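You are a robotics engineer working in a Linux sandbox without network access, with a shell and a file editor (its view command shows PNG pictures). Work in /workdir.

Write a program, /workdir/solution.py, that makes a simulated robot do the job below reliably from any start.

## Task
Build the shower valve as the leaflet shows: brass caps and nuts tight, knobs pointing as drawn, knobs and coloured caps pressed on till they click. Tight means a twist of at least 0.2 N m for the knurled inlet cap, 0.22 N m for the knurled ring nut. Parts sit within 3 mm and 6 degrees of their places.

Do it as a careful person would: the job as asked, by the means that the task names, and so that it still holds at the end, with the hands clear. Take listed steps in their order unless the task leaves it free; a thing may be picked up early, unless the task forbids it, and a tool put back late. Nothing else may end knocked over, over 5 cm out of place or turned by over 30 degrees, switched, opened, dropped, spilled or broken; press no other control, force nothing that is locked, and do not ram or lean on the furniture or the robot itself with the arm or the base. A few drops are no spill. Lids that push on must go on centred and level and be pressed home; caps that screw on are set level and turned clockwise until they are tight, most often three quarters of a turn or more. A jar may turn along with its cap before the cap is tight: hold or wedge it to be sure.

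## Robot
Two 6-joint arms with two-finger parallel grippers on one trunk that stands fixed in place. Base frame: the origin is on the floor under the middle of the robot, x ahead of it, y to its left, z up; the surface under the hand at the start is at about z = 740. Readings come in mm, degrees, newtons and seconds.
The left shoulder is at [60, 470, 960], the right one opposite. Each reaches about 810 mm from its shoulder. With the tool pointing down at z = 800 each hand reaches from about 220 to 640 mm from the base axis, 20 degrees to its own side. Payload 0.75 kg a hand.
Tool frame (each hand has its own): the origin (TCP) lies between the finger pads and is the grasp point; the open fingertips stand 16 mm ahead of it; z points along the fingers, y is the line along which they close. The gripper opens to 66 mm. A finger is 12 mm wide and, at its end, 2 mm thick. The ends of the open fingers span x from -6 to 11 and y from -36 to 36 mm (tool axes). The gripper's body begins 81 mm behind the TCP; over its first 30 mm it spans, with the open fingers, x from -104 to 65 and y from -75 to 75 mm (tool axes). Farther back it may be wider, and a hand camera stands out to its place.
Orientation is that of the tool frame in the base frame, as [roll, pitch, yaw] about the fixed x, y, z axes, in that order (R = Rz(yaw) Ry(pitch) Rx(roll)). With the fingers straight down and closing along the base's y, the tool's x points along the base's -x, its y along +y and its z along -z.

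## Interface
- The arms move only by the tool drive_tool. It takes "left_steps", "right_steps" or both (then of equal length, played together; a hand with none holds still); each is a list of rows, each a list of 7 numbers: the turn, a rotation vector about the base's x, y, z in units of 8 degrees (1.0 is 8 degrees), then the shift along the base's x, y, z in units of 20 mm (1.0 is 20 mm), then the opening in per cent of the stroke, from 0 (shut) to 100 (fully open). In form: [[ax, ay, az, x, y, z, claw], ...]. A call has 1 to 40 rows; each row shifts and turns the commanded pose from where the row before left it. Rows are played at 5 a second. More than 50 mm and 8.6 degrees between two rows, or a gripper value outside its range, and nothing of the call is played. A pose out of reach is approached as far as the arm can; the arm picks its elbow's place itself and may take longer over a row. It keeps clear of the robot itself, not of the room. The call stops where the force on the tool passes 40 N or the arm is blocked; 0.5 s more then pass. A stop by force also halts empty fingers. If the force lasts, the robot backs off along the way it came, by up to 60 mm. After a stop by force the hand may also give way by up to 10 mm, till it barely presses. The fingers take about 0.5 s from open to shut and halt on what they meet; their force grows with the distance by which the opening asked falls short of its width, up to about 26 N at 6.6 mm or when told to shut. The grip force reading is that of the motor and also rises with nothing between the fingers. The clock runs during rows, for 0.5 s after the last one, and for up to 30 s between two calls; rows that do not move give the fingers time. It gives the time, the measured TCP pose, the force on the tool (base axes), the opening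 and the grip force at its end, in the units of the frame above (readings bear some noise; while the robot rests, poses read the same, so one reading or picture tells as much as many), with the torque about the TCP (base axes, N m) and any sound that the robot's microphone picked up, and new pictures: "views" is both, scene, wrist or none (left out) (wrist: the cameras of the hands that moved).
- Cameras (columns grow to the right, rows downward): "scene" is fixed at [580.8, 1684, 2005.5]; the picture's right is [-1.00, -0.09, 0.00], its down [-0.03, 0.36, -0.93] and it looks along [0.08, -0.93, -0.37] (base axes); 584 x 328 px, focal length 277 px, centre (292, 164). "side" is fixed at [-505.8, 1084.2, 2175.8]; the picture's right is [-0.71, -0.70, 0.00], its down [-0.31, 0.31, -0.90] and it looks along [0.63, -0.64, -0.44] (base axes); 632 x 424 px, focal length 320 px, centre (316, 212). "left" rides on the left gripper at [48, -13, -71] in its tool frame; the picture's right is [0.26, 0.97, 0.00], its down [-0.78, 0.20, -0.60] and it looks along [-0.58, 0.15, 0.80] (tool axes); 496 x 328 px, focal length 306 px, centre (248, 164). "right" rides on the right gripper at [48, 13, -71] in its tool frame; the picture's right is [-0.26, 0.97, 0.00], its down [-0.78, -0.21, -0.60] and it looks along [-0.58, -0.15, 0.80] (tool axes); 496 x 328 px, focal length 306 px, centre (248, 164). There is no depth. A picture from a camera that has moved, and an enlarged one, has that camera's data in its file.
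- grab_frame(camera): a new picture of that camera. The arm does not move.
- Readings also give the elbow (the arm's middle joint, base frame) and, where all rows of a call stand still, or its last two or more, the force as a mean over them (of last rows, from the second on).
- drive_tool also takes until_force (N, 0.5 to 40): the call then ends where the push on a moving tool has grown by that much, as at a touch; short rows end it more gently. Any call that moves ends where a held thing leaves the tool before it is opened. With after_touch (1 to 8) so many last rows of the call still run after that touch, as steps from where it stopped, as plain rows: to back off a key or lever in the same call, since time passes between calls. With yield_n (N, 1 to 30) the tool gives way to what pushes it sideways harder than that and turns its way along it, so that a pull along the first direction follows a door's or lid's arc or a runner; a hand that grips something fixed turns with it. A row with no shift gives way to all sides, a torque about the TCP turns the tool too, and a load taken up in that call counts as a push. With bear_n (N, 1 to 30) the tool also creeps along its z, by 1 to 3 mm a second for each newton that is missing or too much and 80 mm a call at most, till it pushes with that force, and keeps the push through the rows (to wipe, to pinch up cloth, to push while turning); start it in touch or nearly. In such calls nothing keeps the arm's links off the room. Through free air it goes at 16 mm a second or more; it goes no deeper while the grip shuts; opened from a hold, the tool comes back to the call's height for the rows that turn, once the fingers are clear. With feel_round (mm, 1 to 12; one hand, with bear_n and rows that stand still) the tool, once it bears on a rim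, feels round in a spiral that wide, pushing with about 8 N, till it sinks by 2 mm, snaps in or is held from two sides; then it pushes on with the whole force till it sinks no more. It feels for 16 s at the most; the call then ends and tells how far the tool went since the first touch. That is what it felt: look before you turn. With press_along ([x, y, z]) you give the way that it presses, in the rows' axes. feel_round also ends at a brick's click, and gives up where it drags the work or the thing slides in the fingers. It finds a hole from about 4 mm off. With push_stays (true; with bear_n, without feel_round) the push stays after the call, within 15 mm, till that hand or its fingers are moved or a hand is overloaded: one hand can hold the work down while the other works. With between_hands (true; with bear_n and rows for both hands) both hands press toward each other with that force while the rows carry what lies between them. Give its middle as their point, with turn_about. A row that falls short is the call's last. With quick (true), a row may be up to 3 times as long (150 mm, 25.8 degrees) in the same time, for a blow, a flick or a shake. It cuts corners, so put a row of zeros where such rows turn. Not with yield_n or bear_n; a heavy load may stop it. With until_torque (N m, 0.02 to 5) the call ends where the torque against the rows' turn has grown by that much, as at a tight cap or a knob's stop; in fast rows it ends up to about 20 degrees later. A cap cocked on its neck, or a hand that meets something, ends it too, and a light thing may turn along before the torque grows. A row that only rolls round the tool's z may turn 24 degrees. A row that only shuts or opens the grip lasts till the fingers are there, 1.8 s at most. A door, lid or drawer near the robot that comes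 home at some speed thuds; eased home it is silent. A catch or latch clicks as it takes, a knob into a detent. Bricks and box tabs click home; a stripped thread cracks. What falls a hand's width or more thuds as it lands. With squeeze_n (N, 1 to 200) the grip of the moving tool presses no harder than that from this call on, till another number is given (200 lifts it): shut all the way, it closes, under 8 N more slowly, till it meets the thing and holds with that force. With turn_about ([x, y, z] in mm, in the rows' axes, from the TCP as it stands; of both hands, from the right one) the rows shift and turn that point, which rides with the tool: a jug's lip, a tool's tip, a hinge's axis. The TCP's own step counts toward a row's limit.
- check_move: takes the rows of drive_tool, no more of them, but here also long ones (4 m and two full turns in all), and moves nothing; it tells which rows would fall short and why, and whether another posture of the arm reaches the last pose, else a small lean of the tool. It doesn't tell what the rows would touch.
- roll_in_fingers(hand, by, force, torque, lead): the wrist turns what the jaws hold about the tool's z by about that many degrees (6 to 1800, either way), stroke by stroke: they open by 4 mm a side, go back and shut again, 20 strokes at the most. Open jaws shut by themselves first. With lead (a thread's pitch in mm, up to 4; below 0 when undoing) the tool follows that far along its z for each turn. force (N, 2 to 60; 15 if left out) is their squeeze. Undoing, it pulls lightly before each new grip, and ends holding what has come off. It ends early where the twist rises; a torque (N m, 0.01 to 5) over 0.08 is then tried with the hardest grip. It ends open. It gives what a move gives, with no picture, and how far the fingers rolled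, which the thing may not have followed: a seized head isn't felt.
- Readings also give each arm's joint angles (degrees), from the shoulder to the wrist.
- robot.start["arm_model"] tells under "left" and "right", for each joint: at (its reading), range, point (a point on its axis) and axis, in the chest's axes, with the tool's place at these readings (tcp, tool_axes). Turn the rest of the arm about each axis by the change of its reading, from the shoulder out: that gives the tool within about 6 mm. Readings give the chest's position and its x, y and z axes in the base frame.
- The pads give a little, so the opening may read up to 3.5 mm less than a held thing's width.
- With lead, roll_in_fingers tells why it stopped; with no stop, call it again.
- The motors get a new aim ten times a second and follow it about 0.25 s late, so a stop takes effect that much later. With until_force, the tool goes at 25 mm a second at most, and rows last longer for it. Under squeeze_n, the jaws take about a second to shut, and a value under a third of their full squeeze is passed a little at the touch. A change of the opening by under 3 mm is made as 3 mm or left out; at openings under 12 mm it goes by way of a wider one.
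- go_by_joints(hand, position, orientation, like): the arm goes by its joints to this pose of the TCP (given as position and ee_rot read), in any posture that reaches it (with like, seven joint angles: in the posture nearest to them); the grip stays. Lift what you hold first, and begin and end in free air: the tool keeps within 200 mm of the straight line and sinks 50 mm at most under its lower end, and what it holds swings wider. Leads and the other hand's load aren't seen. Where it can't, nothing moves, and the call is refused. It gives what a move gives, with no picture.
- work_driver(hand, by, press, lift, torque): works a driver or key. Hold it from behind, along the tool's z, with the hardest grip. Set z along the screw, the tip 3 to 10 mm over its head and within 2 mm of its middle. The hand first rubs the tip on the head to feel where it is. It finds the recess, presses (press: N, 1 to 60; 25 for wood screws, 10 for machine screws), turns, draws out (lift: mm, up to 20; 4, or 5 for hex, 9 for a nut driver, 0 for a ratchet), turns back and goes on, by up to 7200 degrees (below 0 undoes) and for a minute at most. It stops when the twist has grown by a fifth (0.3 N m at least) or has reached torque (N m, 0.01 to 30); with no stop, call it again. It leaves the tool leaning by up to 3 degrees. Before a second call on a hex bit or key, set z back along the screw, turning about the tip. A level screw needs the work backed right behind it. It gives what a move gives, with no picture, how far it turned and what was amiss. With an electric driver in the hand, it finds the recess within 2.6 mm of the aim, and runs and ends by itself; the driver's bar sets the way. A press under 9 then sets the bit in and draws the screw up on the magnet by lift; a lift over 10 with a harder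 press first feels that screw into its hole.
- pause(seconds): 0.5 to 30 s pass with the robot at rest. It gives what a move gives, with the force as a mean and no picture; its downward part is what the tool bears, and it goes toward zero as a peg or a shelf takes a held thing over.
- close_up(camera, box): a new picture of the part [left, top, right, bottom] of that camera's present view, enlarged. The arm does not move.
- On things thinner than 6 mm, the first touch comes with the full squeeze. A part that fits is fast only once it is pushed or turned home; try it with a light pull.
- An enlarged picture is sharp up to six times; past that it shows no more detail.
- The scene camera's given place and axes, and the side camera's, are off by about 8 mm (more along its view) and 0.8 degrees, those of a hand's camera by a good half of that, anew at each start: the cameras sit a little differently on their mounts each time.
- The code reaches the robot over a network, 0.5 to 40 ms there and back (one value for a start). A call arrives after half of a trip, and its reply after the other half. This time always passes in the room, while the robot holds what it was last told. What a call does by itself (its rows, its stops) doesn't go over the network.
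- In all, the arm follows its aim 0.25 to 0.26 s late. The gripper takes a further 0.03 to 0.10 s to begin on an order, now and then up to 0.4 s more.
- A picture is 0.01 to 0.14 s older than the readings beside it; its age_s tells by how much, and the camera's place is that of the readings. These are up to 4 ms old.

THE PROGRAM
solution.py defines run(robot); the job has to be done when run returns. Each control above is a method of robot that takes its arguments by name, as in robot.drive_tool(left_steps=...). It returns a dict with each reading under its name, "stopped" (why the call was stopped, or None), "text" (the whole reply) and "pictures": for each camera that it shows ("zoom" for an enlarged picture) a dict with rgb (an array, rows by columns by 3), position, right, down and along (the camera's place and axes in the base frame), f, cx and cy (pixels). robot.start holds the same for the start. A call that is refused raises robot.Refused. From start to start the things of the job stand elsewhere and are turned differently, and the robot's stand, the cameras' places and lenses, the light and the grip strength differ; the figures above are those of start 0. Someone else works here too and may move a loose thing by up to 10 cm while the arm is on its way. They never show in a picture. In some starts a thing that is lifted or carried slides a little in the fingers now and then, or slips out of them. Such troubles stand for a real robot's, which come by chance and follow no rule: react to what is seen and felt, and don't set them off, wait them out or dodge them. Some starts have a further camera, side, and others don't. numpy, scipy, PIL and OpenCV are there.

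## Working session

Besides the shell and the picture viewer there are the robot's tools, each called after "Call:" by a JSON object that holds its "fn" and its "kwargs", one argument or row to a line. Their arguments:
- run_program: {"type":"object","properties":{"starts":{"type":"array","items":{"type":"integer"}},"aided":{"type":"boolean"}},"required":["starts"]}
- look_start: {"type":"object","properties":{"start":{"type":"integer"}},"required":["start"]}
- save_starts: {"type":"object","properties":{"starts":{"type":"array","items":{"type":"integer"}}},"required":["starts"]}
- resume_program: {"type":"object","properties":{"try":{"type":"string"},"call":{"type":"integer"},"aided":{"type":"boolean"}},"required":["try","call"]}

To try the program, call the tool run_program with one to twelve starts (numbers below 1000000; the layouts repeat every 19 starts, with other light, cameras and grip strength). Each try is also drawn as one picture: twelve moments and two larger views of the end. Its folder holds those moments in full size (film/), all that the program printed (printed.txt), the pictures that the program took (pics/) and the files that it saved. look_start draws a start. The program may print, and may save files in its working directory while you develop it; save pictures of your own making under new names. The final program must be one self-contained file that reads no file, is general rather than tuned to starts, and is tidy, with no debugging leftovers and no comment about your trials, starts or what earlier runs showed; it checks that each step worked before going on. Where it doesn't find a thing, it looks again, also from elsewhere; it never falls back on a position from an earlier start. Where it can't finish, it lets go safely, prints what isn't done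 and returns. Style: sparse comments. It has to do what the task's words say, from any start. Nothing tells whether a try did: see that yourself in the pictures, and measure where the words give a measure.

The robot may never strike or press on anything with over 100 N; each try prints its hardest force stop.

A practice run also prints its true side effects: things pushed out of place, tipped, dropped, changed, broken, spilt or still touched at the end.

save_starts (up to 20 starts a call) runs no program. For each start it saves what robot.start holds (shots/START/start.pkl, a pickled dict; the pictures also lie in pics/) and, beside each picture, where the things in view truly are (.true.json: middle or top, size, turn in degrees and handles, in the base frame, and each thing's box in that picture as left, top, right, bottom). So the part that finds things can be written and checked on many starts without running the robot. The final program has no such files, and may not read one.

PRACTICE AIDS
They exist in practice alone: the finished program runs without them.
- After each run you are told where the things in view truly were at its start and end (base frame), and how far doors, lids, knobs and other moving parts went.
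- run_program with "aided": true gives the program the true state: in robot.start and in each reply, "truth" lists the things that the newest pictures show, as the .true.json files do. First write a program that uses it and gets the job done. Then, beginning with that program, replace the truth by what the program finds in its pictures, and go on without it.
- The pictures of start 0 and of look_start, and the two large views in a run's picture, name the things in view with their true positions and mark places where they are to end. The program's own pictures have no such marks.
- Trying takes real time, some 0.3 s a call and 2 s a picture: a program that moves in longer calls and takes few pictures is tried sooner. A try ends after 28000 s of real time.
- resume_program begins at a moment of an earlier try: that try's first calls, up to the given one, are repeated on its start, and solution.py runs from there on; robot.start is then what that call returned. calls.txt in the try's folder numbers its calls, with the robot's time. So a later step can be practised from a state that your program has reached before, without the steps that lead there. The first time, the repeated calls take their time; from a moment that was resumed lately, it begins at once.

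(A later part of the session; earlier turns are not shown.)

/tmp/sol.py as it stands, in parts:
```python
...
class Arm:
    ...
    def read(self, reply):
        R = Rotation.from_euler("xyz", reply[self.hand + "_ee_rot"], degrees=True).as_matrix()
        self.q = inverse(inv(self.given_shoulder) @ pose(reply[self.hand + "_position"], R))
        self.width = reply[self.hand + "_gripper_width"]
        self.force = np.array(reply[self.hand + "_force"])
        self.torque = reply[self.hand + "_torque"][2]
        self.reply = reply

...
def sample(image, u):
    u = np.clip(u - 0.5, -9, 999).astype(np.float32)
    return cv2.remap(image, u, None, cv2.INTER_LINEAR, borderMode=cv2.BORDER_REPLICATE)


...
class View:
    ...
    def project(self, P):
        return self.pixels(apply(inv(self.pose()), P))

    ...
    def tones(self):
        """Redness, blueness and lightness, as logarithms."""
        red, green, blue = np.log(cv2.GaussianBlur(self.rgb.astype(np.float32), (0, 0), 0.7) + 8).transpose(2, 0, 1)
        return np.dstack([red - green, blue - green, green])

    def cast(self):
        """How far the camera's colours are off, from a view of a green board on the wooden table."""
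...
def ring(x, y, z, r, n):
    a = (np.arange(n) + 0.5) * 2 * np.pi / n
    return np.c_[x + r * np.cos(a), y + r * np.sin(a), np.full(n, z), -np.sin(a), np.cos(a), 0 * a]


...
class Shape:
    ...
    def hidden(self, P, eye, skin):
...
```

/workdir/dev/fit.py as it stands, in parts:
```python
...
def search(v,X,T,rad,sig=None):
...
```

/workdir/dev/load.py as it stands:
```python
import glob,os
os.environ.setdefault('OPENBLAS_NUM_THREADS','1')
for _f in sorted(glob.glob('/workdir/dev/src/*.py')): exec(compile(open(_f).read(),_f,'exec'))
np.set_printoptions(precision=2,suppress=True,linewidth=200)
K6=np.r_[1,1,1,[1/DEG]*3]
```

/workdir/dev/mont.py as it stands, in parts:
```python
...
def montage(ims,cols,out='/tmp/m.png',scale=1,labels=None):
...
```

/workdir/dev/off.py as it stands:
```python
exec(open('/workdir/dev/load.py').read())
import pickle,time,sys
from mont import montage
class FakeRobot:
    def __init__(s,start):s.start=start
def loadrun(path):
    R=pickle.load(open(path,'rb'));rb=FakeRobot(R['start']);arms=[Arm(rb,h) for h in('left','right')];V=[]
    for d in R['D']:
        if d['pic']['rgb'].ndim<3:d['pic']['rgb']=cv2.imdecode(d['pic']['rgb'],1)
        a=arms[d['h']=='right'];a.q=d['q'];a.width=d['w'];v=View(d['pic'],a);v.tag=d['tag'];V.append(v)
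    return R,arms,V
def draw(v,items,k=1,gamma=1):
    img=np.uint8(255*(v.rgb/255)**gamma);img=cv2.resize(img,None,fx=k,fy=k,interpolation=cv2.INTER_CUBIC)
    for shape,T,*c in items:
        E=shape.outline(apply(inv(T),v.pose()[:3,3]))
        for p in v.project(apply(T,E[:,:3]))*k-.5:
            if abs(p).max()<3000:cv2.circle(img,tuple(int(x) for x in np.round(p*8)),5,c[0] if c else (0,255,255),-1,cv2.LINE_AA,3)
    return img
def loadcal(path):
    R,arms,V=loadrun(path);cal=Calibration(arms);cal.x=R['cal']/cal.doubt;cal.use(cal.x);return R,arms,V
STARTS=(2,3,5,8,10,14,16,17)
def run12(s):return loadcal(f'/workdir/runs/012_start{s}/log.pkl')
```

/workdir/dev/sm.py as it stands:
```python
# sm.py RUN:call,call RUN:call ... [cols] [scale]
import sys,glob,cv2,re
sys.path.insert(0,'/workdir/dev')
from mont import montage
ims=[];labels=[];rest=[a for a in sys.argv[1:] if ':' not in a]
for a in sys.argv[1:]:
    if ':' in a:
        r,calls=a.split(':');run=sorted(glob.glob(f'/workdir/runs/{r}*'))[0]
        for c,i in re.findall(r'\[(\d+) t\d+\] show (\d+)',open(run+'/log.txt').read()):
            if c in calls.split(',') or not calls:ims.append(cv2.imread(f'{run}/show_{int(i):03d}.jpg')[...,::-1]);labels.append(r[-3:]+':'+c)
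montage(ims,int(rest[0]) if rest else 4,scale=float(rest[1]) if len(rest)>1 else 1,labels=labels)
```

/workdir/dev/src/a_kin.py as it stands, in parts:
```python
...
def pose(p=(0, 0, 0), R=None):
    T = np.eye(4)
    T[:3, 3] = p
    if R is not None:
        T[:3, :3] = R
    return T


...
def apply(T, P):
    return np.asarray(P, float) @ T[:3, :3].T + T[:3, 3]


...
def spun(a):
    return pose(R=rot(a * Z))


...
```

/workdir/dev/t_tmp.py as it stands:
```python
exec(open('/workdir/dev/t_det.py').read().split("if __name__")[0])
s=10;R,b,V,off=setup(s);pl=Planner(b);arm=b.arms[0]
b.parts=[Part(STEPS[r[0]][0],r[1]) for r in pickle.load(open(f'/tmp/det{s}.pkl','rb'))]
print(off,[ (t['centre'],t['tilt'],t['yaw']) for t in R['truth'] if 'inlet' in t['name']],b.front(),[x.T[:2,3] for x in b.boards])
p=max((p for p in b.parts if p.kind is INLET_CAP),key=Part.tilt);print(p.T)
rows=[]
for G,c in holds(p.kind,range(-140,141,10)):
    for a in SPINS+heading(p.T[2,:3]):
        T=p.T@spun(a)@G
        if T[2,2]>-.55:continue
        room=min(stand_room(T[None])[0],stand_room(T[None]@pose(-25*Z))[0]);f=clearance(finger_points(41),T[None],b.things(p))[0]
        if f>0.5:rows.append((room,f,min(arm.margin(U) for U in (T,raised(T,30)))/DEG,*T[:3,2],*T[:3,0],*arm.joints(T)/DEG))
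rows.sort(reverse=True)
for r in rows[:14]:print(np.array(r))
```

```bash
cd /workdir/dev; export OPENBLAS_NUM_THREADS=1; cat > /tmp/k.py <<'EOF'
import pickle,sys
for s in sys.argv[1:]:
    R=pickle.load(open(f'/workdir/runs/033_start{s}/log.pkl','rb'))
    T=R['truth'];i0=[i for i,t in enumerate(T) if 'thermostat' in t['name']]
    print(s)
    for i,t in enumerate(T):
        if i0[0]<=i and ('thermostat' in t['name'] or 'body' in t['name'] and i0[1]-3<i<i0[-1]) and i<i0[min(len(i0)-1,6)]:print('  ',t['name'][:12],t['centre'],t['yaw'],t['tilt'])
EOF
python /tmp/k.py 110 109 108 104
```

```text
110
   thermostat c [319.0, 166.0, 780.0] 46.0 0
   thermostat c [320.0, 166.0, 780.0] 47.0 0
   thermostat c [318.0, 168.0, 798.0] 47.0 0
   thermostat c [405.0, 56.0, 859.0] 177.0 1
   thermostat c [409.0, 53.0, 842.0] 177.0 1
   thermostat c [406.0, 55.0, 838.0] 177.0 0
109
   thermostat c [398.0, 387.0, 780.0] 14.0 0
   thermostat c [399.0, 387.0, 781.0] 14.0 0
   thermostat c [397.0, 389.0, 799.0] 14.0 1
   thermostat c [344.0, 99.0, 861.0] 101.0 1
   thermostat c [345.0, 96.0, 844.0] 101.0 1
   thermostat c [344.0, 98.0, 836.0] 101.0 1
108
   thermostat c [464.0, 555.0, 758.0] 54.0 83
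   thermostat c [463.0, 555.0, 758.0] 53.0 83
   shower valve [327.0, 79.0, 770.0] -170.0 0
   thermostat c [463.0, 555.0, 757.0] 52.0 83
   shower valve [327.0, 80.0, 770.0] -171.0 0
   shower valve [326.0, 80.0, 770.0] -171.0 0
   shower valve [326.0, 81.0, 770.0] -171.0 0
   thermostat c [464.0, 554.0, 757.0] 52.0 83
   thermostat c [465.0, 555.0, 777.0] 52.0 83
   thermostat c [360.0, 93.0, 858.0] -173.0 2
104
   thermostat c [408.0, 552.0, 780.0] 63.0 0
   thermostat c [409.0, 552.0, 781.0] 62.0 1
   thermostat c [408.0, 552.0, 800.0] 63.0 1
   thermostat c [278.0, 115.0, 859.0] -133.0 0
   thermostat c [277.0, 116.0, 839.0] -133.0 0
   thermostat c [276.0, 117.0, 836.0] -134.0 0
```

```bash
cd /workdir/dev; export OPENBLAS_NUM_THREADS=1; grep -E "inspect thermo" ../runs/033_start10[47]/log.txt ../runs/026_start9[78]/log.txt | cut -c1-140; python sm.py 033_start107:$(grep -E "inspect thermo" ../runs/033_start107/log.txt | head -1 | sed 's/\[\([0-9]*\).*/\1/') 026_start97:$(grep -E "inspect thermo" ../runs/026_start97/log.txt | head -1 | sed 's/\[\([0-9]*\).*/\1/') 026_start98:$(grep -E "inspect thermo" ../runs/026_start98/log.txt | head -1 | sed 's/\[\([0-9]*\).*/\1/') 3 0.9
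```

```text
../runs/033_start104/log.txt:[680 t817] inspect thermostat cartridge [413.32 550.15 780.24] 0.02 0.69 [(408, 552, 780, 63.0, 0, 748.0)]
../runs/033_start104/log.txt:[729 t887] inspect thermostat cartridge [279.47 116.03 812.78] 0.02 0.58 [(278, 116, 813, -136.0, 2, 780.0)]
../runs/033_start107/log.txt:[817 t984] inspect thermostat cartridge [499.87 310.1  780.84] 0.02 0.67 [(500, 310, 780, 53.0, 0, 748.0)]
../runs/026_start97/log.txt:[435 t665] inspect thermostat cartridge [384.44 304.17 780.07] 0.01 0.64 [(380, 303, 780, 103.0, 0, 748.0)]
../runs/026_start98/log.txt:[408 t646] inspect thermostat cartridge [423.41 356.74 780.45] 0.02 0.68 [(427, 355, 780, -95.0, 0, 748.0)]
```

View /tmp/m.png

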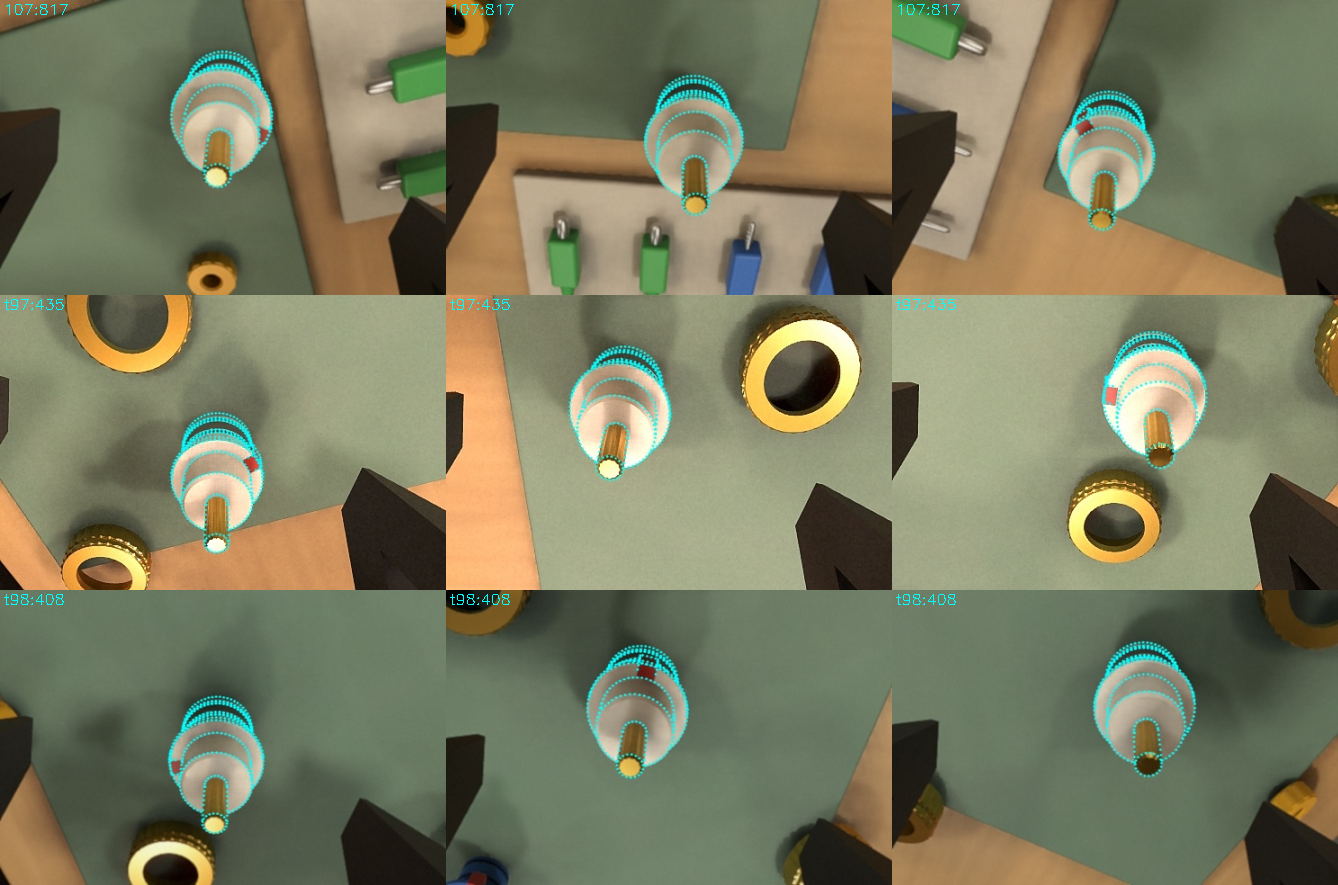

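```bash
cd /workdir/dev; export OPENBLAS_NUM_THREADS=1; cat > /tmp/k2.py <<'EOF'
exec(open('/workdir/dev/off.py').read())
import re,glob
out=[]
for run in sys.argv[1:]:
  for d in sorted(glob.glob(f'/workdir/runs/{run}*')):
    try:R,arms,V=loadcal(d+'/log.pkl')
    except Exception as e:print(d,e);continue
    for a in arms:a.cast=next(v for v in V if v.arm is a).cast()
    L=open(d+'/log.txt').read().split('\n')
    for i,l in enumerate(L):
        m=re.search(r'inspect (thermostat|flow) cartridge \[([^\]]*)\] (\S+) (\S+) \[\((.*?)\)',l)
        if not m:continue
        k=THERMOSTAT if m[1][0]=='t' else FLOW;tr=eval(m[5]);mid=np.array(m[2].split(),float)
        vs=[V[int(x.split()[-1])] for x in L[i+1:i+4] if 'show' in x]
        if float(m[3])>5 or float(m[4])<.45:continue
        T=pose(mid-k.shape.middle)@spun(tr[3]*DEG);s=''
        for v in vs:
            eye=apply(inv(T),v.pose()[:3,3]);t=np.float32(v.tones()-v.arm.cast)
            P=np.array([(0,-15.5,28.4)]);
            if k.plain.hidden(P+0,eye,.02)[0]:continue
            Q=ring(0,0,28.4,15.5,24)[:,:3];Q=Q[~k.plain.hidden(Q,eye,.02)&(norm(Q-P,axis=1)>5.5)]
            a=sample(t,v.project(apply(T,P))[None])[0,0];b=sample(t,v.project(apply(T,Q))[None])[0]
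            s+=f' key({a[0]:.2f},{a[1]:.2f},{a[2]:.1f}) rim a {np.median(b[:,0]):.2f}/{b[:,0].max():.2f} b {np.median(b[:,1]):.2f};'
        print(d[-4:],m[1][:4],s)
    del R,V
EOF
python /tmp/k2.py 033 026
```

```text
Traceback (most recent call last):
  File "/tmp/k2.py", line 1, in <module>
    exec(open('/workdir/dev/off.py').read())
    ~~~~^^^^^^^^^^^^^^^^^^^^^^^^^^^^^^^^^^^^
  File "<string>", line 3, in <module>
ModuleNotFoundError: No module named 'mont'
```

```bash
cd /workdir/dev; export OPENBLAS_NUM_THREADS=1; cp /tmp/k2.py t_tmp.py; python t_tmp.py 033 026
```

```text
t103 ther  key(0.27,-0.14,5.0) rim a 0.12/0.13 b -0.15; key(1.15,-0.18,3.8) rim a 0.09/0.14 b -0.13;
t104 ther  key(0.32,-0.13,5.0) rim a 0.10/0.12 b -0.14; key(0.89,-0.14,4.3) rim a 0.11/0.12 b -0.15;
t104 ther  key(0.80,-0.18,4.4) rim a 0.11/0.14 b -0.13; key(1.10,-0.19,4.0) rim a 0.13/0.15 b -0.16;
t104 flow  key(0.79,-0.12,4.2) rim a -0.24/-0.18 b 0.38; key(1.16,-0.09,3.8) rim a -0.22/-0.11 b 0.38;
t105 ther  key(0.92,-0.14,4.1) rim a 0.10/0.11 b -0.14; key(0.83,-0.15,4.1) rim a 0.09/0.12 b -0.13;
t106 ther  key(0.74,-0.19,4.3) rim a 0.10/0.12 b -0.14; key(0.74,-0.10,4.4) rim a 0.11/0.14 b -0.16;
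t106 flow  key(0.83,-0.10,4.1) rim a -0.27/-0.15 b 0.40; key(1.27,-0.15,3.6) rim a -0.29/-0.12 b 0.41;
t107 ther  key(0.87,-0.16,4.2) rim a 0.09/0.13 b -0.11; key(0.75,-0.12,4.3) rim a 0.09/0.11 b -0.13;
t107 flow  key(1.10,-0.15,3.8) rim a -0.27/-0.24 b 0.45; key(0.63,-0.10,4.5) rim a -0.12/-0.05 b 0.27;
t108 flow  key(0.56,-0.02,4.5) rim a -0.23/-0.11 b 0.39; key(1.27,-0.11,3.8) rim a -0.13/-0.06 b 0.27;
t109 ther  key(0.74,-0.12,4.4) rim a 0.11/0.13 b -0.14; key(1.19,-0.22,3.9) rim a 0.10/0.13 b -0.13;
t110 ther  key(0.62,-0.17,4.6) rim a 0.11/0.14 b -0.14; key(0.64,-0.11,4.7) rim a 0.11/0.15 b -0.15;
t110 flow  key(0.88,-0.11,4.1) rim a -0.28/-0.15 b 0.39; key(1.23,-0.15,3.7) rim a -0.16/-0.06 b 0.31;
t101 ther  key(1.07,-0.19,3.9) rim a 0.08/0.10 b -0.13; key(0.75,-0.12,4.4) rim a 0.10/0.12 b -0.16;
rt95 ther  key(0.82,-0.13,4.1) rim a 0.10/0.11 b -0.14; key(1.20,-0.23,3.6) rim a 0.08/0.13 b -0.13;
rt95 flow  key(0.50,-0.07,4.2) rim a -0.23/0.02 b 0.40; key(1.24,-0.13,3.3) rim a -0.19/-0.14 b 0.36; key(1.01,-0.08,3.7) rim a -0.30/-0.14 b 0.42;
rt96 ther  key(0.69,-0.11,4.3) rim a 0.08/0.11 b -0.14; key(1.17,-0.21,3.7) rim a 0.07/0.12 b -0.13;
rt96 flow  key(0.64,-0.05,4.3) rim a -0.29/-0.10 b 0.44; key(1.07,-0.14,3.9) rim a -0.20/-0.12 b 0.36; key(0.66,-0.12,4.4) rim a -0.16/-0.05 b 0.31;
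rt97 ther  key(1.04,-0.19,3.9) rim a 0.07/0.12 b -0.15; key(0.61,-0.12,4.5) rim a 0.06/0.11 b -0.16;
rt97 flow  key(0.76,-0.13,4.2) rim a -0.22/-0.13 b 0.36; key(1.24,-0.17,3.6) rim a -0.24/-0.16 b 0.36;
rt97 flow  key(0.82,-0.12,4.2) rim a -0.19/-0.17 b 0.34; key(1.24,-0.16,3.7) rim a -0.25/-0.14 b 0.36;
rt98 ther  key(0.73,-0.16,4.3) rim a 0.10/0.12 b -0.13; key(1.19,-0.24,3.5) rim a 0.10/0.14 b -0.14;
rt98 flow  key(0.76,-0.16,4.3) rim a -0.28/-0.10 b 0.45; key(1.08,-0.14,4.0) rim a -0.22/-0.15 b 0.38;
rt99 ther  key(0.68,-0.13,4.4) rim a 0.10/0.11 b -0.12; key(1.21,-0.23,3.9) rim a 0.09/0.12 b -0.13;
rt99 flow  key(0.80,-0.15,4.2) rim a -0.21/-0.04 b 0.39; key(1.27,-0.13,3.6) rim a -0.13/-0.05 b 0.30;
```

```bash
cd /workdir/dev; for s in 103 104 106 107 108 109 110; do echo "== $s"; grep -A3 -E "STOP" ../runs/033_start$s/log.txt | grep -vE "torque|tighten|show|screw|body|MEASURE|^--" | sed 's/  */ /g;s/\([0-9]\.[0-9][0-9]\)[0-9]*/\1/g' | cut -c1-200; done; ./lg 033_start106 "body|follow|HEARD|held|pre" 200 | awk '$1>1170 && $1<1460' | head -30
```

```text
== 103
[74 t159] STOP drive_tool stopped in row 14 (left hand): the arm was blocked; the commanded pose is now the measured one
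[74 t159] slid [-6.9 1.8 4.7] -0.19 61.2 [ 35.97 10.4 4.14 2.26 1.16 -22.12]
[75 t159] block 60.3
[79 t166] follow [ 21.51 12.25 -0.27 -0.01 -0.01 -18.42] 0.53
== 104
[1187 t1534] STOP drive_tool stopped in row 4 (right hand): the force on the tool passed its limit at 40 N (the readings are from after the
[1187 t1534] press 2:81.9F13/1 8:80.9F16/2 13:80.9F24/5 18:80.9F24/1 22:80.9F28/5 26:81.0F28/3 30:80.9F5/4 snap
== 106
[248 t414] STOP drive_tool stopped in row 12 (right hand): the arm was blocked (hand on something outside); the commanded pose is now the
[248 t414] slid [4.9 5.3 5.4] 0.28 60.7 [-37.8 -3.48 -6.16 -1.14 0.8 51.86]
[249 t416] block 59.9
[253 t421] follow [ 0.5 1.83 0.32 0.1 -0.02 20.18] 0.55
[259 t430] STOP drive_tool stopped in row 7 (right hand): the force on the tool passed its limit at 40 N (the readings are from after the
[259 t430] slid [-0.3 -2.6 6.2] 0.06 56.2 [-13.97 -52.47 -6.4 -2.79 1.49 25.12]
[260 t430] block 55.1
[264 t436] follow [-4.64 -6.91 0.23 0.05 -0.02 10.85] 0.52
[270 t445] STOP drive_tool stopped in row 9 (right hand): the arm was blocked; the commanded pose is now the measured one
[270 t445] slid [-2.2 -3.3 -0.8] 0.15 60.7 [-12.98 -0.69 -3.03 -0.99 0.52 68.23]
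[271 t446] block 59.9
[275 t451] follow [ 1.22 0.78 -0.08 0.03 -0.02 20.17] 0.52
[282 t462] STOP drive_tool stopped in row 10 (right hand): the arm was blocked; the commanded pose is now the measured one
[282 t462] slid [1.2 0.6 1.4] 0.28 61.0 [-10.14 1.07 -2.54 -0.94 0.15 60.13]
[283 t463] block 60.3
[287 t468] follow [-1.76 -1.47 0.16 -0. -0.05 20.86] 0.5
== 107
[72 t153] STOP drive_tool stopped in row 9 (right hand): the force on the tool passed its limit at 40 N (the readings are from after the
[72 t153] slid [0.3 1.9 1.6] 0.09 53.8 [ 45.71 -112.34 -6.71 -2.79 -0.14 -21.41]
[73 t154] block 53.8
[77 t160] follow [ 0.46 0.27 -0.16 0.01 0.04 -6.24] 0.6
[82 t170] STOP drive_tool stopped in row 8 (right hand): the force on the tool passed its limit at 40 N (the readings are from after the
[82 t170] slid [3.3 7.5 4.9] -0.11 52.4 [ 40.17 -136.67 -7.16 -3.09 0.62 -0.85]
[83 t170] block 52.4
[87 t176] follow [-1.98 1.13 0.02 0.04 -0.03 0.15] 0.59
== 108
== 109
[956 t1341] STOP drive_tool stopped in row 4 (right hand): the force on the tool passed its limit at 40 N (the readings are from after the
[956 t1341] press 2:82.7F0/9 8:82.4F13/2 13:82.2F19/8 18:81.5F18/5 22:81.5F25/11 26:81.8F23/7 30:82.0F-1/6 snap
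== 110
1173 MEASURE flow cartridge [37.91 -0.22 34.11] 0.27 2.48 0.42 [0.72 0.64 0.82 0.56] [(385, -24, 808, 86, 0, 775.0)]
1173 DONE 5 flow cartridge
1173 effort 38.76 ('right', ([3.95, 0. , 31.7]), (5.00), ([0., 24., 0., -0., -0., 6.]))
1179 slid [-14.2 -26.4 11.] -0.39 52.5 [3.85 -16. -0.93 -2.07 0.76 -2.2]
1180 block 52.5
1184 effort 34.3 ('right', ([3.95, 0. , 31.7]), (5.00), ([-12., 12., 0., 0., -0., -6.]))
1191 slid [4.8 -8.5 1.4] 0.86 52.5 [12.11 -10.53 -0.08 -0.6 -0.5 2.91]
1192 block 52.5
1196 effort 34.19 ('right', ([3.95, 0. , 31.7]), (5.00), ([-12., 12., 0., 0., -0., -6.]))
1201 slid [0.8 -11.3 1.9] 0.84 52.5 [11.84 -11.02 -0.16 -1.08 -0.14 2.61]
1202 block 52.5
1206 effort 34.45 ('right', ([3.95, 0. , 31.7]), (5.00), ([-12., 12., 0., 0., -0., -6.]))
1211 slid [0.2 -12.4 5.2] 0.85 52.5 [12.31 -10.82 -0.19 -0.9 -0.46 2.63]
1212 block 52.5
1221 inspect ring nut [509.36 138.57 756.98] 0.01 0.79 [(503, 137, 756, 102, 0, 748.0)]
1221 plan ring nut 0.01 4.44 20.0
1231 grip 40.0 [0.84 0.58 -0.59 -0.14 0.45 -0.09] [1.3 -0.8 1.9]
1253 insert 60.28 [0.8 0.5 71.6]F1/0 [1.2 0.7 68.]F1/1 [0.1 0. 64.1]F5/11 W [-0.6 0.7 62.7]F9/6 p2 [1.2 -0.6 61.5]F8/8 p2 [1.7 -0.9 61.2]F14/1 p2 [1.7 -0.8 61.2]F12/2 p4 [1.5 -0.8 61.2]F9/2 p6 [1.5 -0
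1268 insert 59.23 [-1.8 -1.7 69.5]F2/1 [-1.2 0.5 66.5]F1/1 [0.7 -0.3 62.]F3/5 [0.7 -0.5 61.9]F-1/9 W [-2.9 1.3 59.7]F8/2 p2 [-1.2 0.5 59.8]F11/22 p2 [-1. 0.3 59.7]F16/13 p2 [-0.9 0.3 59.7]F15/12 p4 [-
1276 insert 55.13 [2.2 1.6 69.]F-1/8 [-1.4 0.1 67.3]F-2/8 [0.3 -0.4 64.6]F5/7 W [-2.3 1.9 60.]F1/6 p2 [-1.6 1.1 55.1]F8/7 
1281 MEASURE ring nut [-37.41 -0.19 55.63] 0.63 -120.16 0.16 [0.92 0.66 0.83 0.46] [(380, -91, 804, 86, 0, 796.0)]
1281 effort 12.77 ('right', ([3.95, 0. , 31.7]), (5.00), ([-12., 12., 0., 0., 0., 0.]))
1288 slid [-1.6 -14. 4.] 0.25 51.8 [12.08 -12.16 0.03 -0.8 -0.17 -0.13]
1289 block 51.8
1293 effort 12.78 ('right', ([3.95, 0. , 31.7]), (5.00), ([-12., 12., 0., 0., 0., 0.]))
1298 slid [0.4 -14.1 2.1] 0.23 51.8 [12.05 -12.1 0.14 -0.7 -0.07 -0.05]
1299 block 51.8
1303 effort 12.81 ('right', ([3.95, 0. , 31.7]), (5.00), ([-12., 12., 0., 0., 0., 0.]))
1308 slid [2.4 -10.7 3.4] 0.18 51.8 [11.99 -12.22 0.12 -0.7 -0.37 -0.12]
1309 block 51.8
```

```bash
cd /workdir/dev; for s in 103 104 105 106 107 108 109 110; do echo "== $s"; ./lg 033_start$s "body|HEARD|held|pre|block" 170 | grep -E "^[0-9]* (effort [0-9.]* \(|slid |STOP.*(blocked|limit))|^[0-9]* follow" | grep -B2 -A1 " slid " | grep -v "^--" | sed 's/STOP drive_tool stopped in//;s/\.[0-9][0-9]\?\b//g' | cut -c1-110 | head -24; done
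```

```text
== 103
66 effort 100 ('left', ([-0, 0. , 32]), (15), ([-120., -12., 0., 0., 0., 84.]))
74  row 14 (left hand): the arm was blocked; the commanded pose is now the measured one
74 slid [-6 1 4] -0 61 [35 10 4 2 1 -22]
79 follow [21 12 -0 -0 -0 -18] 0
79 effort 19 ('left', ([-3, 0. , 31]), (5), ([-60., -24., 0., -0., 0., 42.]))
84 slid [12 0 0.] -0 65 [17 11 0 0 -2 -2]
89 follow [0 16 -0 0 0. 0] 0
91 follow [12 12 -0 0 -0 -25] 0
1078 effort 66 ('right', ([0, -0. , 32]), (20), ([36., -120., 0., 0., -0., -48.]))
1084 slid [6 16 -5.] 0 51 [-4 11 1 0 -0 1]
1089 follow [0 -1 0 -0 -0 0] 0
== 104
66 effort 14 ('left', ([3., 0., 32.]), (0), ([-120., 0., 0., 0., 0., -24.]))
72 slid [12 0 -1] 0 57 [17 7 -2 -0 -0 3]
77 follow [7 -12 -0 0 -0. 14] 0
719 follow [0 -0 0 0 -0 0] 0
998 effort 21 ('left', ([3, 0. , 31]), (5), ([36., -60., 0., -0., -0., 66.]))
1003 slid [-7 11 6] -1 60 [-4 4 -1 0 0 -6]
1008 follow [-10 4 0 0 0 -19] 0
== 105
66 effort 24 ('left', ([-3., 0., 32.]), (0), ([-108., 0., 0., 0., 0., 30.]))
73 slid [12 -1 -0] -0 56 [17 8 -2 0 -1 -1]
78 follow [17 8 0 -0 0 -12] 0
== 106
66 effort 242 ('right', ([-13, 0. , 32]), (25), ([-108., 48., 0., 0., 0., -78.]))
71 slid [0 -12 2] 1 61 [16 -14 0 -2 -1 1]
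76 follow [-3 3 -0 0 0 16] 0
76 effort 43 ('right', ([0, 0. , 32]), (15), ([-36., -48., 0., -0., -0., -72.]))
83 slid [-2 -0 -0] 1 65 [-2 5 -0 -0 0 5]
88 follow [13 -2 0 -0 0 24] 0
88 effort 37 ('right', ([3., 0., 32.]), (0), ([-48., -24., 0., -0., 0., -60.]))
93 slid [7 4 -0] 0 64 [5 -0 -0 0 -0 4]
98 follow [8 -9 0 0 0 24] 0
144 effort 168 ('right', ([3., 0., 32.]), (0), ([36., 72., 0., 0., -0., 84.]))
152 slid [-0 -7 0.] -0 64 [7 -8 -5 -0 0 -4]
157 follow [6 1 0 -0 0 -15] 0
159 follow [8 2 -0 -0 -0 -24] 0
159 effort 100 ('right', ([1, 0. , 32]), (10), ([-60., -72., 0., 0., -0., 90.]))
166 slid [5 3 -1] -1 65 [6 -0 1 0 0 -6]
171 follow [4 4 0 -0 -0 -17] 0
173 follow [8 16 0 -0 -0 -26] 0
173 effort 39 ('right', ([3., 0., 32.]), (0), ([-12., 0., 0., 0., 0., 48.]))
178 slid [6 4 -7] -1 64 [4 -3 -1 0 0 -5]
183 follow [0 5 0 0 0 -23] 0
183 effort 30 ('right', ([3., 0., 32.]), (0), ([0., 0., 0., 0., 0., 30.]))
188 slid [2 6 -1] -1 58 [-0 1 0 0 0 -5]
193 follow [0 -1 0 0 0 -16] 0
242 effort 140 ('right', ([3., 0., 32.]), (0), ([60., 12., 0., 0., 0., -96.]))
== 107
66 effort 167 ('right', ([-3., 0., 32.]), (0), ([-48., 132., 0., 0., 0., 30.]))
72  row 9 (right hand): the force on the tool passed its limit at 40 N (the readings are from after the
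72 slid [0 1 1] 0 53 [45 -112 -6 -2 -0 -21]
77 follow [0 0 -0 0 0 -6] 0
77 effort 138 ('right', ([-3., 0., 32.]), (0), ([-36., 156., 0., 0., 0., 0.]))
82  row 8 (right hand): the force on the tool passed its limit at 40 N (the readings are from after the
82 slid [3 7 4] -0 52 [40 -136 -7 -3 0 -0]
87 follow [-1 1 0 0 -0 0] 0
87 effort 117 ('right', ([-3., 0., 32.]), (0), ([-48., 108., 0., 0., 0., 18.]))
92 slid [3 -21 3] -0 54 [25 -24 -8 -2 -0 -3]
97 follow [3 1 -0 0 -0 -6] 0
97 effort 22 ('right', ([-3., 0., 32.]), (0), ([-24., 24., 0., 0., -0., 6.]))
102 slid [3. -17 7] -0 52 [22 -18 -1 -1 -0 -3.]
107 follow [0 1 -0 0 -0 -1] 0
157 effort 15 ('right', ([-3., 0., 32.]), (0), ([-12., 48., 0., -0., -0., -12.]))
165 slid [0 -17 0] 0 55 [18 -25 -8 -2 -0 0]
170 follow [-7 0 -0 0 -0 9] 0
170 effort 11 ('right', ([-2, 0. , 32]), (5), ([-12., 24., 0., -0., -0., -12.]))
175 slid [0 -19 5] 0 54 [14 -15 -2 -2 -0 1]
180 follow [-4 0 -0 -0 -0 8] 0
180 effort 9 ('right', ([-2, 0. , 32]), (5), ([-12., 12., 0., -0., -0., -6.]))
187 slid [0 -15. 4] 0 52 [12 -10 -0 -1 -0 2]
192 follow [-1 0 -0 0 -0 2] 0
192 effort 9 ('left', ([-3., 0., 32.]), (0), ([-12., 12., 0., -0., 0., -6.]))
== 108
66 effort 9 ('left', ([-3., 0., 32.]), (0), ([-48., -60., 0., 0., 0., 54.]))
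72 slid [3 7 -0] -0 61 [8 15 -8 2 -0 -2]
77 follow [1 0 -0 0 -0 -20] 0
906 effort 27 ('left', ([-3, 0. , 31]), (5), ([12., -120., 0., -0., 0., -12.]))
911 slid [-4 22 5] -0 51 [8 13 -1 1 -0 -0]
916 follow [0 0 -0 0 -0 -0] 0
== 109
66 effort 24 ('left', ([-3., 0., 32.]), (0), ([-120., 24., 0., 0., 0., -36.]))
72 slid [7 -4 -2] 0 55 [7 1 -3 -0 -0 2]
77 follow [3 -11 -0 0 -0 12] 0
176 follow [-0 -0 -0 0 -0 0] 0
807 effort 36 ('left', ([-3, 0. , 31]), (5), ([60., -120., 0., -0., 0., 66.]))
812 slid [-16. 18 8] -0 53 [-15 1 -0 0 1 -3]
817 follow [-2 0 0 0 0 -7] 0
== 110
66 effort 61 ('right', ([0, -0. , 32]), (20), ([-168., 12., 0., 0., 0., 0.]))
72 slid [11 -1 -1] -0 53 [19 -11 -3 -0 -0 -2]
77 follow [5 11 -0 0 -0 -3] 0
77 effort 11 ('right', ([-3., 0., 32.]), (0), ([-24., 0., 0., 0., 0., 6.]))
82 slid [11 6. -6] -0 52 [15 -4 0 0 -0 -2]
87 follow [0 1 0 0 -0 -1] 0
134 effort 18 ('right', ([-2, 0. , 32]), (5), ([36., 36., 0., -0., -0., -36.]))
141 slid [-8 -12 1] 1 62 [-11 -4 -10 -2 0 4]
146 follow [-9 -8 -1 -0 0 14] 0
148 follow [-10 -15 -0 -0 0 21] 0
395 effort 13 ('left', ([3., 0., 32.]), (0), ([24., 48., 0., -0., -0., -72.]))
400 slid [-1 -5 -0] 1 55 [-3 -0 -0 -0 0 5]
405 follow [-3 0 0 -0 0 11] 0
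833 effort 20 ('right', ([0, -0. , 32]), (20), ([12., -192., 0., -0., -0., -6.]))
839 slid [-0 15 -4] -0 52 [-7 13 1 1 0 0]
844 follow [0 -0 0 -0 -0 -0] 0
```

```bash
cd /workdir/dev; python -c "
from PIL import Image
import glob
for s in (106,107):
    print(sorted(glob.glob(f'/workdir/runs/033_start{s}/film/*'))[:14])
"; cat mont.py | head -30
```

```text
['/workdir/runs/033_start106/film/00_0s.png', '/workdir/runs/033_start106/film/01_83s.png', '/workdir/runs/033_start106/film/02_174s.png', '/workdir/runs/033_start106/film/03_275s.png', '/workdir/runs/033_start106/film/04_430s.png', '/workdir/runs/033_start106/film/05_671s.png', '/workdir/runs/033_start106/film/06_916s.png', '/workdir/runs/033_start106/film/07_1185s.png', '/workdir/runs/033_start106/film/08_1457s.png', '/workdir/runs/033_start106/film/09_1792s.png', '/workdir/runs/033_start106/film/10_2203s.png', '/workdir/runs/033_start106/film/11_2601s.png']
['/workdir/runs/033_start107/film/00_0s.png', '/workdir/runs/033_start107/film/01_41s.png', '/workdir/runs/033_start107/film/02_155s.png', '/workdir/runs/033_start107/film/03_216s.png', '/workdir/runs/033_start107/film/04_297s.png', '/workdir/runs/033_start107/film/05_406s.png', '/workdir/runs/033_start107/film/06_640s.png', '/workdir/runs/033_start107/film/07_888s.png', '/workdir/runs/033_start107/film/08_1107s.png', '/workdir/runs/033_start107/film/09_1296s.png', '/workdir/runs/033_start107/film/10_1598s.png', '/workdir/runs/033_start107/film/11_1794s.png']
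import sys,pickle,numpy as np,cv2
def montage(ims,cols,out='/tmp/m.png',scale=1,labels=None):
    ims=[cv2.resize(np.ascontiguousarray(i),None,fx=scale,fy=scale,interpolation=cv2.INTER_AREA if scale<1 else cv2.INTER_LINEAR) if scale!=1 else np.ascontiguousarray(i) for i in ims]
    h=max(i.shape[0] for i in ims);w=max(i.shape[1] for i in ims);rows=-(-len(ims)//cols)
    W=np.zeros((h*rows,w*cols,3),np.uint8)
    for k,i in enumerate(ims):
        if i.ndim==2:i=np.dstack([i]*3)
        W[k//cols*h:k//cols*h+i.shape[0],k%cols*w:k%cols*w+i.shape[1]]=i
        if labels: cv2.putText(W,str(labels[k]),(k%cols*w+3,k//cols*h+14),0,0.5,(0,255,255),1)
    cv2.imwrite(out,W[...,::-1])
if __name__=='__main__':
    import glob
    run=sorted(glob.glob(f'/workdir/runs/{sys.argv[1]}*'))[-1]
    fs=sorted(glob.glob(run+'/pics/*.png'));fs=[f for f in fs if not f.split('/')[-1].startswith('000')]
    sel=eval(sys.argv[2]) if len(sys.argv)>2 else range(len(fs))
    print(len(fs)); sel=[i for i in sel if i<len(fs)]
    montage([cv2.imread(fs[i])[...,::-1] for i in sel],int(sys.argv[3]) if len(sys.argv)>3 else 4,scale=float(sys.argv[4]) if len(sys.argv)>4 else 1,labels=[f"{i}:{fs[i].split('/')[-1][:-4]}" for i in sel])
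```

```bash
cd /workdir/dev; python -c "
import cv2
from mont import montage
f=['106/film/01_83s','106/film/02_174s','106/film/04_430s','106/film/05_671s','107/film/01_41s','107/film/02_155s','107/film/03_216s','106/film/09_1792s']
montage([cv2.imread(f'/workdir/runs/033_start{x}.png')[...,::-1] for x in f],3,scale=1,labels=f)
"
```

```text
(no output)
```

View /tmp/m.png

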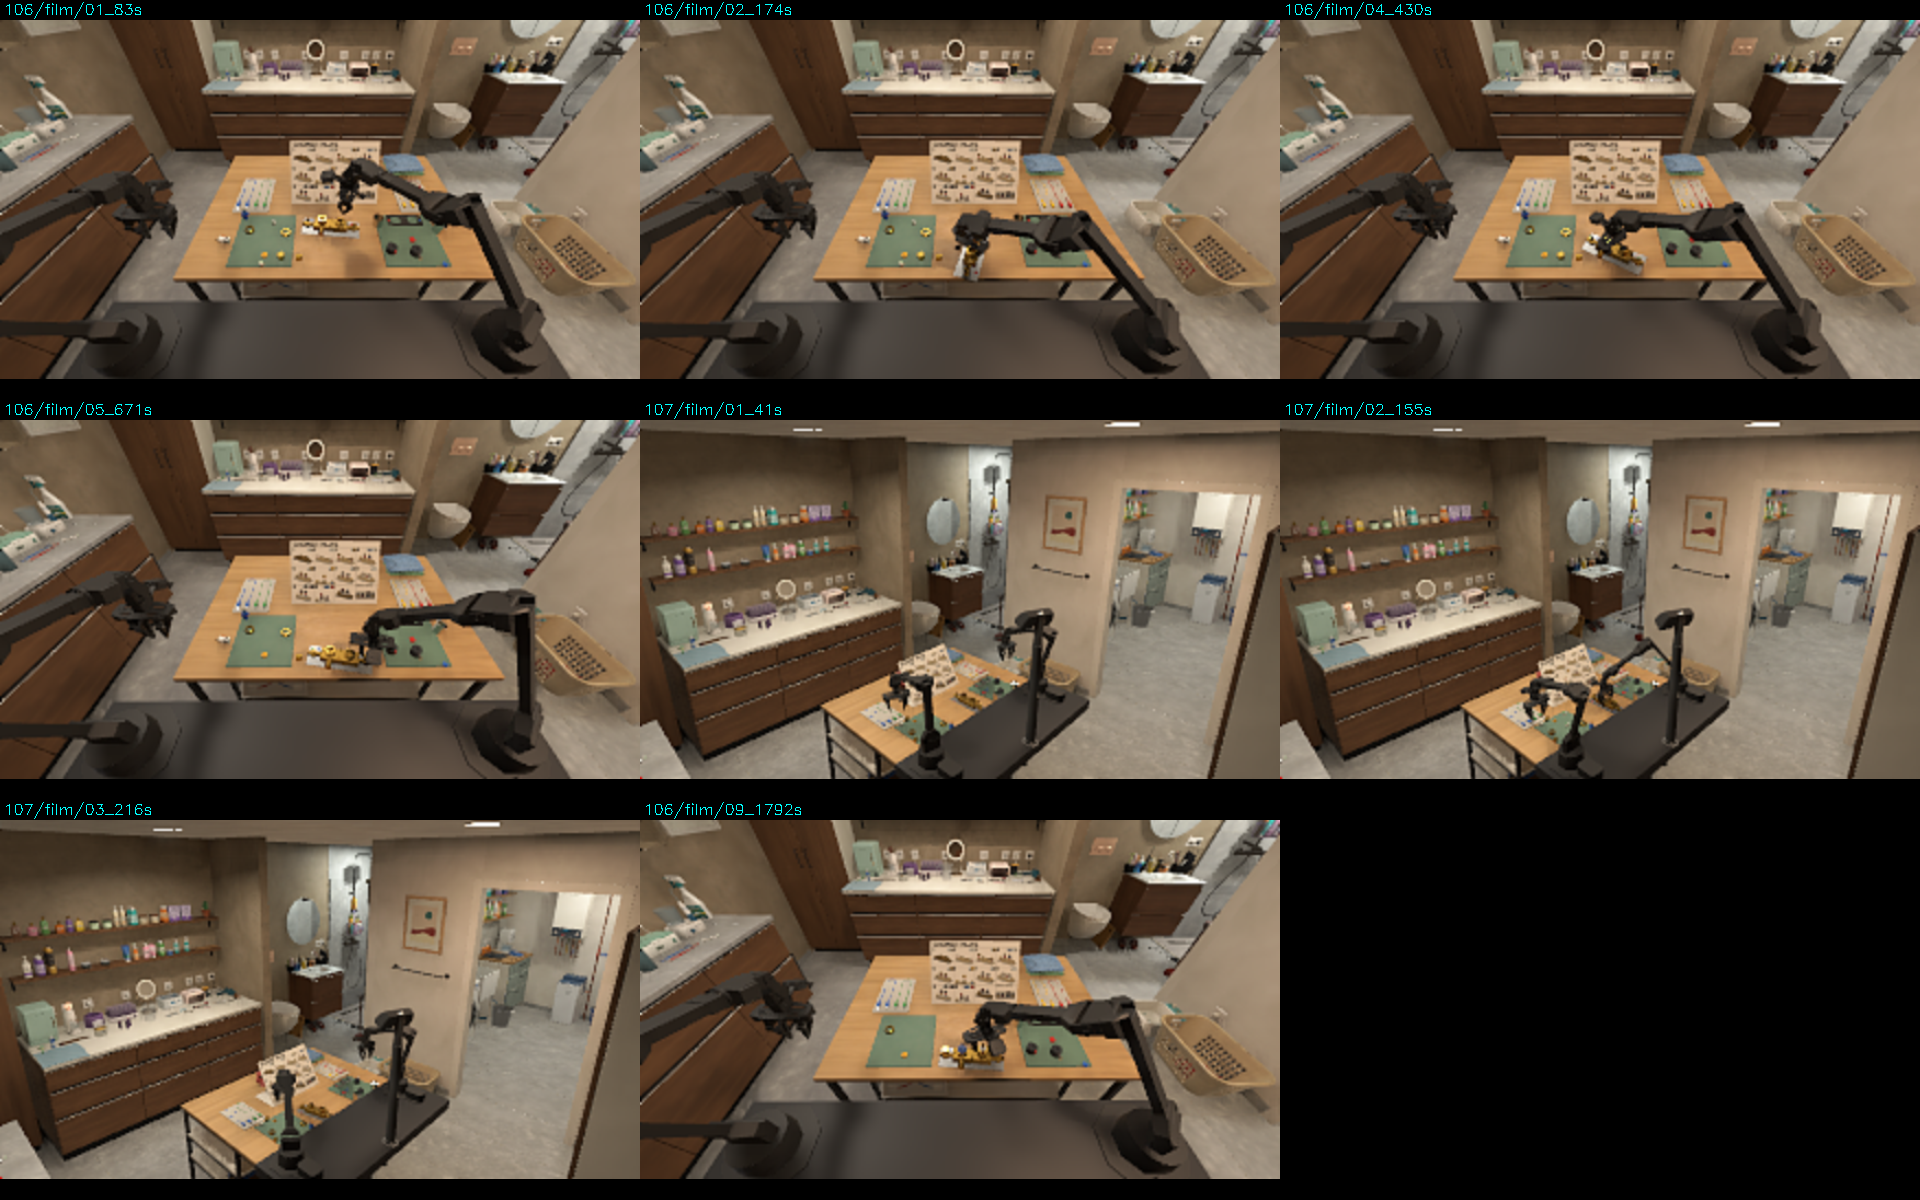

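```bash
cd /workdir/dev; cat exp.py stub.py; grep STATE ../runs/033_start107/log.txt | head -4; cat t_plan.py | head -40; cat src/a_kin.py | sed -n 1,70p
```

```text
exec(open('/workdir/dev/load.py').read());exec(open('/workdir/dev/hooks.py').read())
import traceback
def play(robot,path=None,last=16):
    robot=RB[0]=Spy(robot);job=load_state(path,robot) if path else Job(robot);b=job.bench
    try:
        if not path:
            for arm in b.arms:b.calibrate(arm)
            note('parts',len(b.parts),[(p.kind.name,round(p.tilt()/DEG)) for p in b.parts if p.tilt()>10*DEG]);save_state('cal',job)
        for step in STEPS[len(b.fitted):last]:
            job.complete(step);note('DONE',STEPS.index(step),step[0].name);save_state(f's{STEPS.index(step)}',job)
        job.withdraw(False)
    except Exception as e:
        note('FAILED',traceback.format_exc()[-900:])
    finally:
        print(len(b.fitted),'steps',round(robot.t),'s');dump(robot,b)
exec(open('/workdir/dev/exp.py').read())
def run(robot):
    play(robot)
[66 t113] STATE cal call 66
[157 t271] STATE s0 call 157
[244 t394] STATE s1 call 244
[557 t709] STATE s2 call 557
exec(open('/workdir/dev/t_det.py').read().split("if __name__")[0])
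for s in map(int,sys.argv[1:]):
    R,b,V,off=setup(s);pl=Planner(b);out=[];t0=time.process_time()
    b.parts=[Part(STEPS[r[0]][0],r[1]) for r in pickle.load(open(f'/tmp/det{s}.pkl','rb'))]
    for p in b.parts:
        if p.tilt()<6*DEG:p.T=flat(p.T)
        p.T=raised(p.T,max(0,TABLE-lowest(p.shape,p.T)))
    for n,step in enumerate(STEPS):
        arm=b.arms[n>8];kind,at=step
        for turning in (False,True)[:2 if kind.torque else 1]:
            for k in range(4):
                plan=pl.shift(step,turning) if pl.outlook(b.body.T[None],step,turning)[0]>7 else None
                if not plan:break
                b.body.T=plan[2];out.append(f'{n}s')
            e=pl.effort(b.body.T[None],step,turning)[0]
            if e>9:out.append(f'{n}:EFFORT{e:.0f}')
            if turning:continue
            part=min((p for p in b.parts if p.kind is kind),key=Part.awkwardness)
            for tries in range(6):
                cost,g,goal=pl.direct(arm,part,b.body.T@pose((at,0,kind.seat)))
                if cost<12 or tries and cost<np.inf:
                    if cost>6:out.append(f'{n}:c{cost:.0f}')
                    break
                try:g,T=pl.restand(arm,part)
                except Trouble as e:out.append(f'{n}:NOWAY t{part.tilt()/DEG:.0f} {part.middle().round()}');break
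                t=part.tilt();part.T=T@inv(g)
                if part.tilt()<20*DEG:part.T=flat(part.T);part.T=raised(part.T,BOARD-part.T[2,3])
                out.append(f'{n}:t{t/DEG:.0f}>{part.tilt()/DEG:.0f}(L{angle(g[:3,2],-Z)/DEG:.0f})')
            else:out.append(f'{n}:LOOP')
            b.parts.remove(part)
        b.body.shape=body_shape(STEPS[:n+1])
    print(s,*out,f'{time.process_time()-t0:.0f}s',flush=True)
"""Builds the shower valve with both arms, guided by the two hand cameras."""
import cv2
import numpy as np
from scipy.optimize import linear_sum_assignment
from scipy.spatial.transform import Rotation

# ---------------------------------------------------------------- geometry

X, Y, Z = np.eye(3)
DOWN = np.diag([-1.0, 1.0, -1.0])
DEG = np.pi / 180
norm = np.linalg.norm


def unit(v):
    return v / (norm(v, axis=-1, keepdims=True) + 1e-12)


def rot(v):
    return Rotation.from_rotvec(v).as_matrix()


def rotvec(R):
    return Rotation.from_matrix(R).as_rotvec()


def angle(a, b):
    return np.arccos(np.clip(unit(a) @ unit(b), -1, 1))


def heading(v):
    return np.arctan2(v[1], v[0])


def swing(a, b):
    """The shortest turn that takes direction a to direction b."""
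    axis = np.cross(a, b)
    return rot(unit(axis if norm(axis) > 1e-9 else np.cross(a, X + 0.1 * Y)) * angle(a, b))


def pose(p=(0, 0, 0), R=None):
    T = np.eye(4)
    T[:3, 3] = p
    if R is not None:
        T[:3, :3] = R
    return T


def inv(T):
    return pose(-T[:3, :3].T @ T[:3, 3], T[:3, :3].T)


def apply(T, P):
    return np.asarray(P, float) @ T[:3, :3].T + T[:3, 3]


def nudge(T, d):
    """T shifted by d[:3] and turned about its own origin by d[3:], in the outer axes."""
    return pose(T[:3, 3] + d[:3], rot(d[3:]) @ T[:3, :3])


def gap(A, B):
    """The nudge that takes B to A."""
    return np.r_[A[:3, 3] - B[:3, 3], rotvec(A[:3, :3] @ B[:3, :3].T)]


def raised(T, dz):
    return pose((0, 0, dz)) @ T
```

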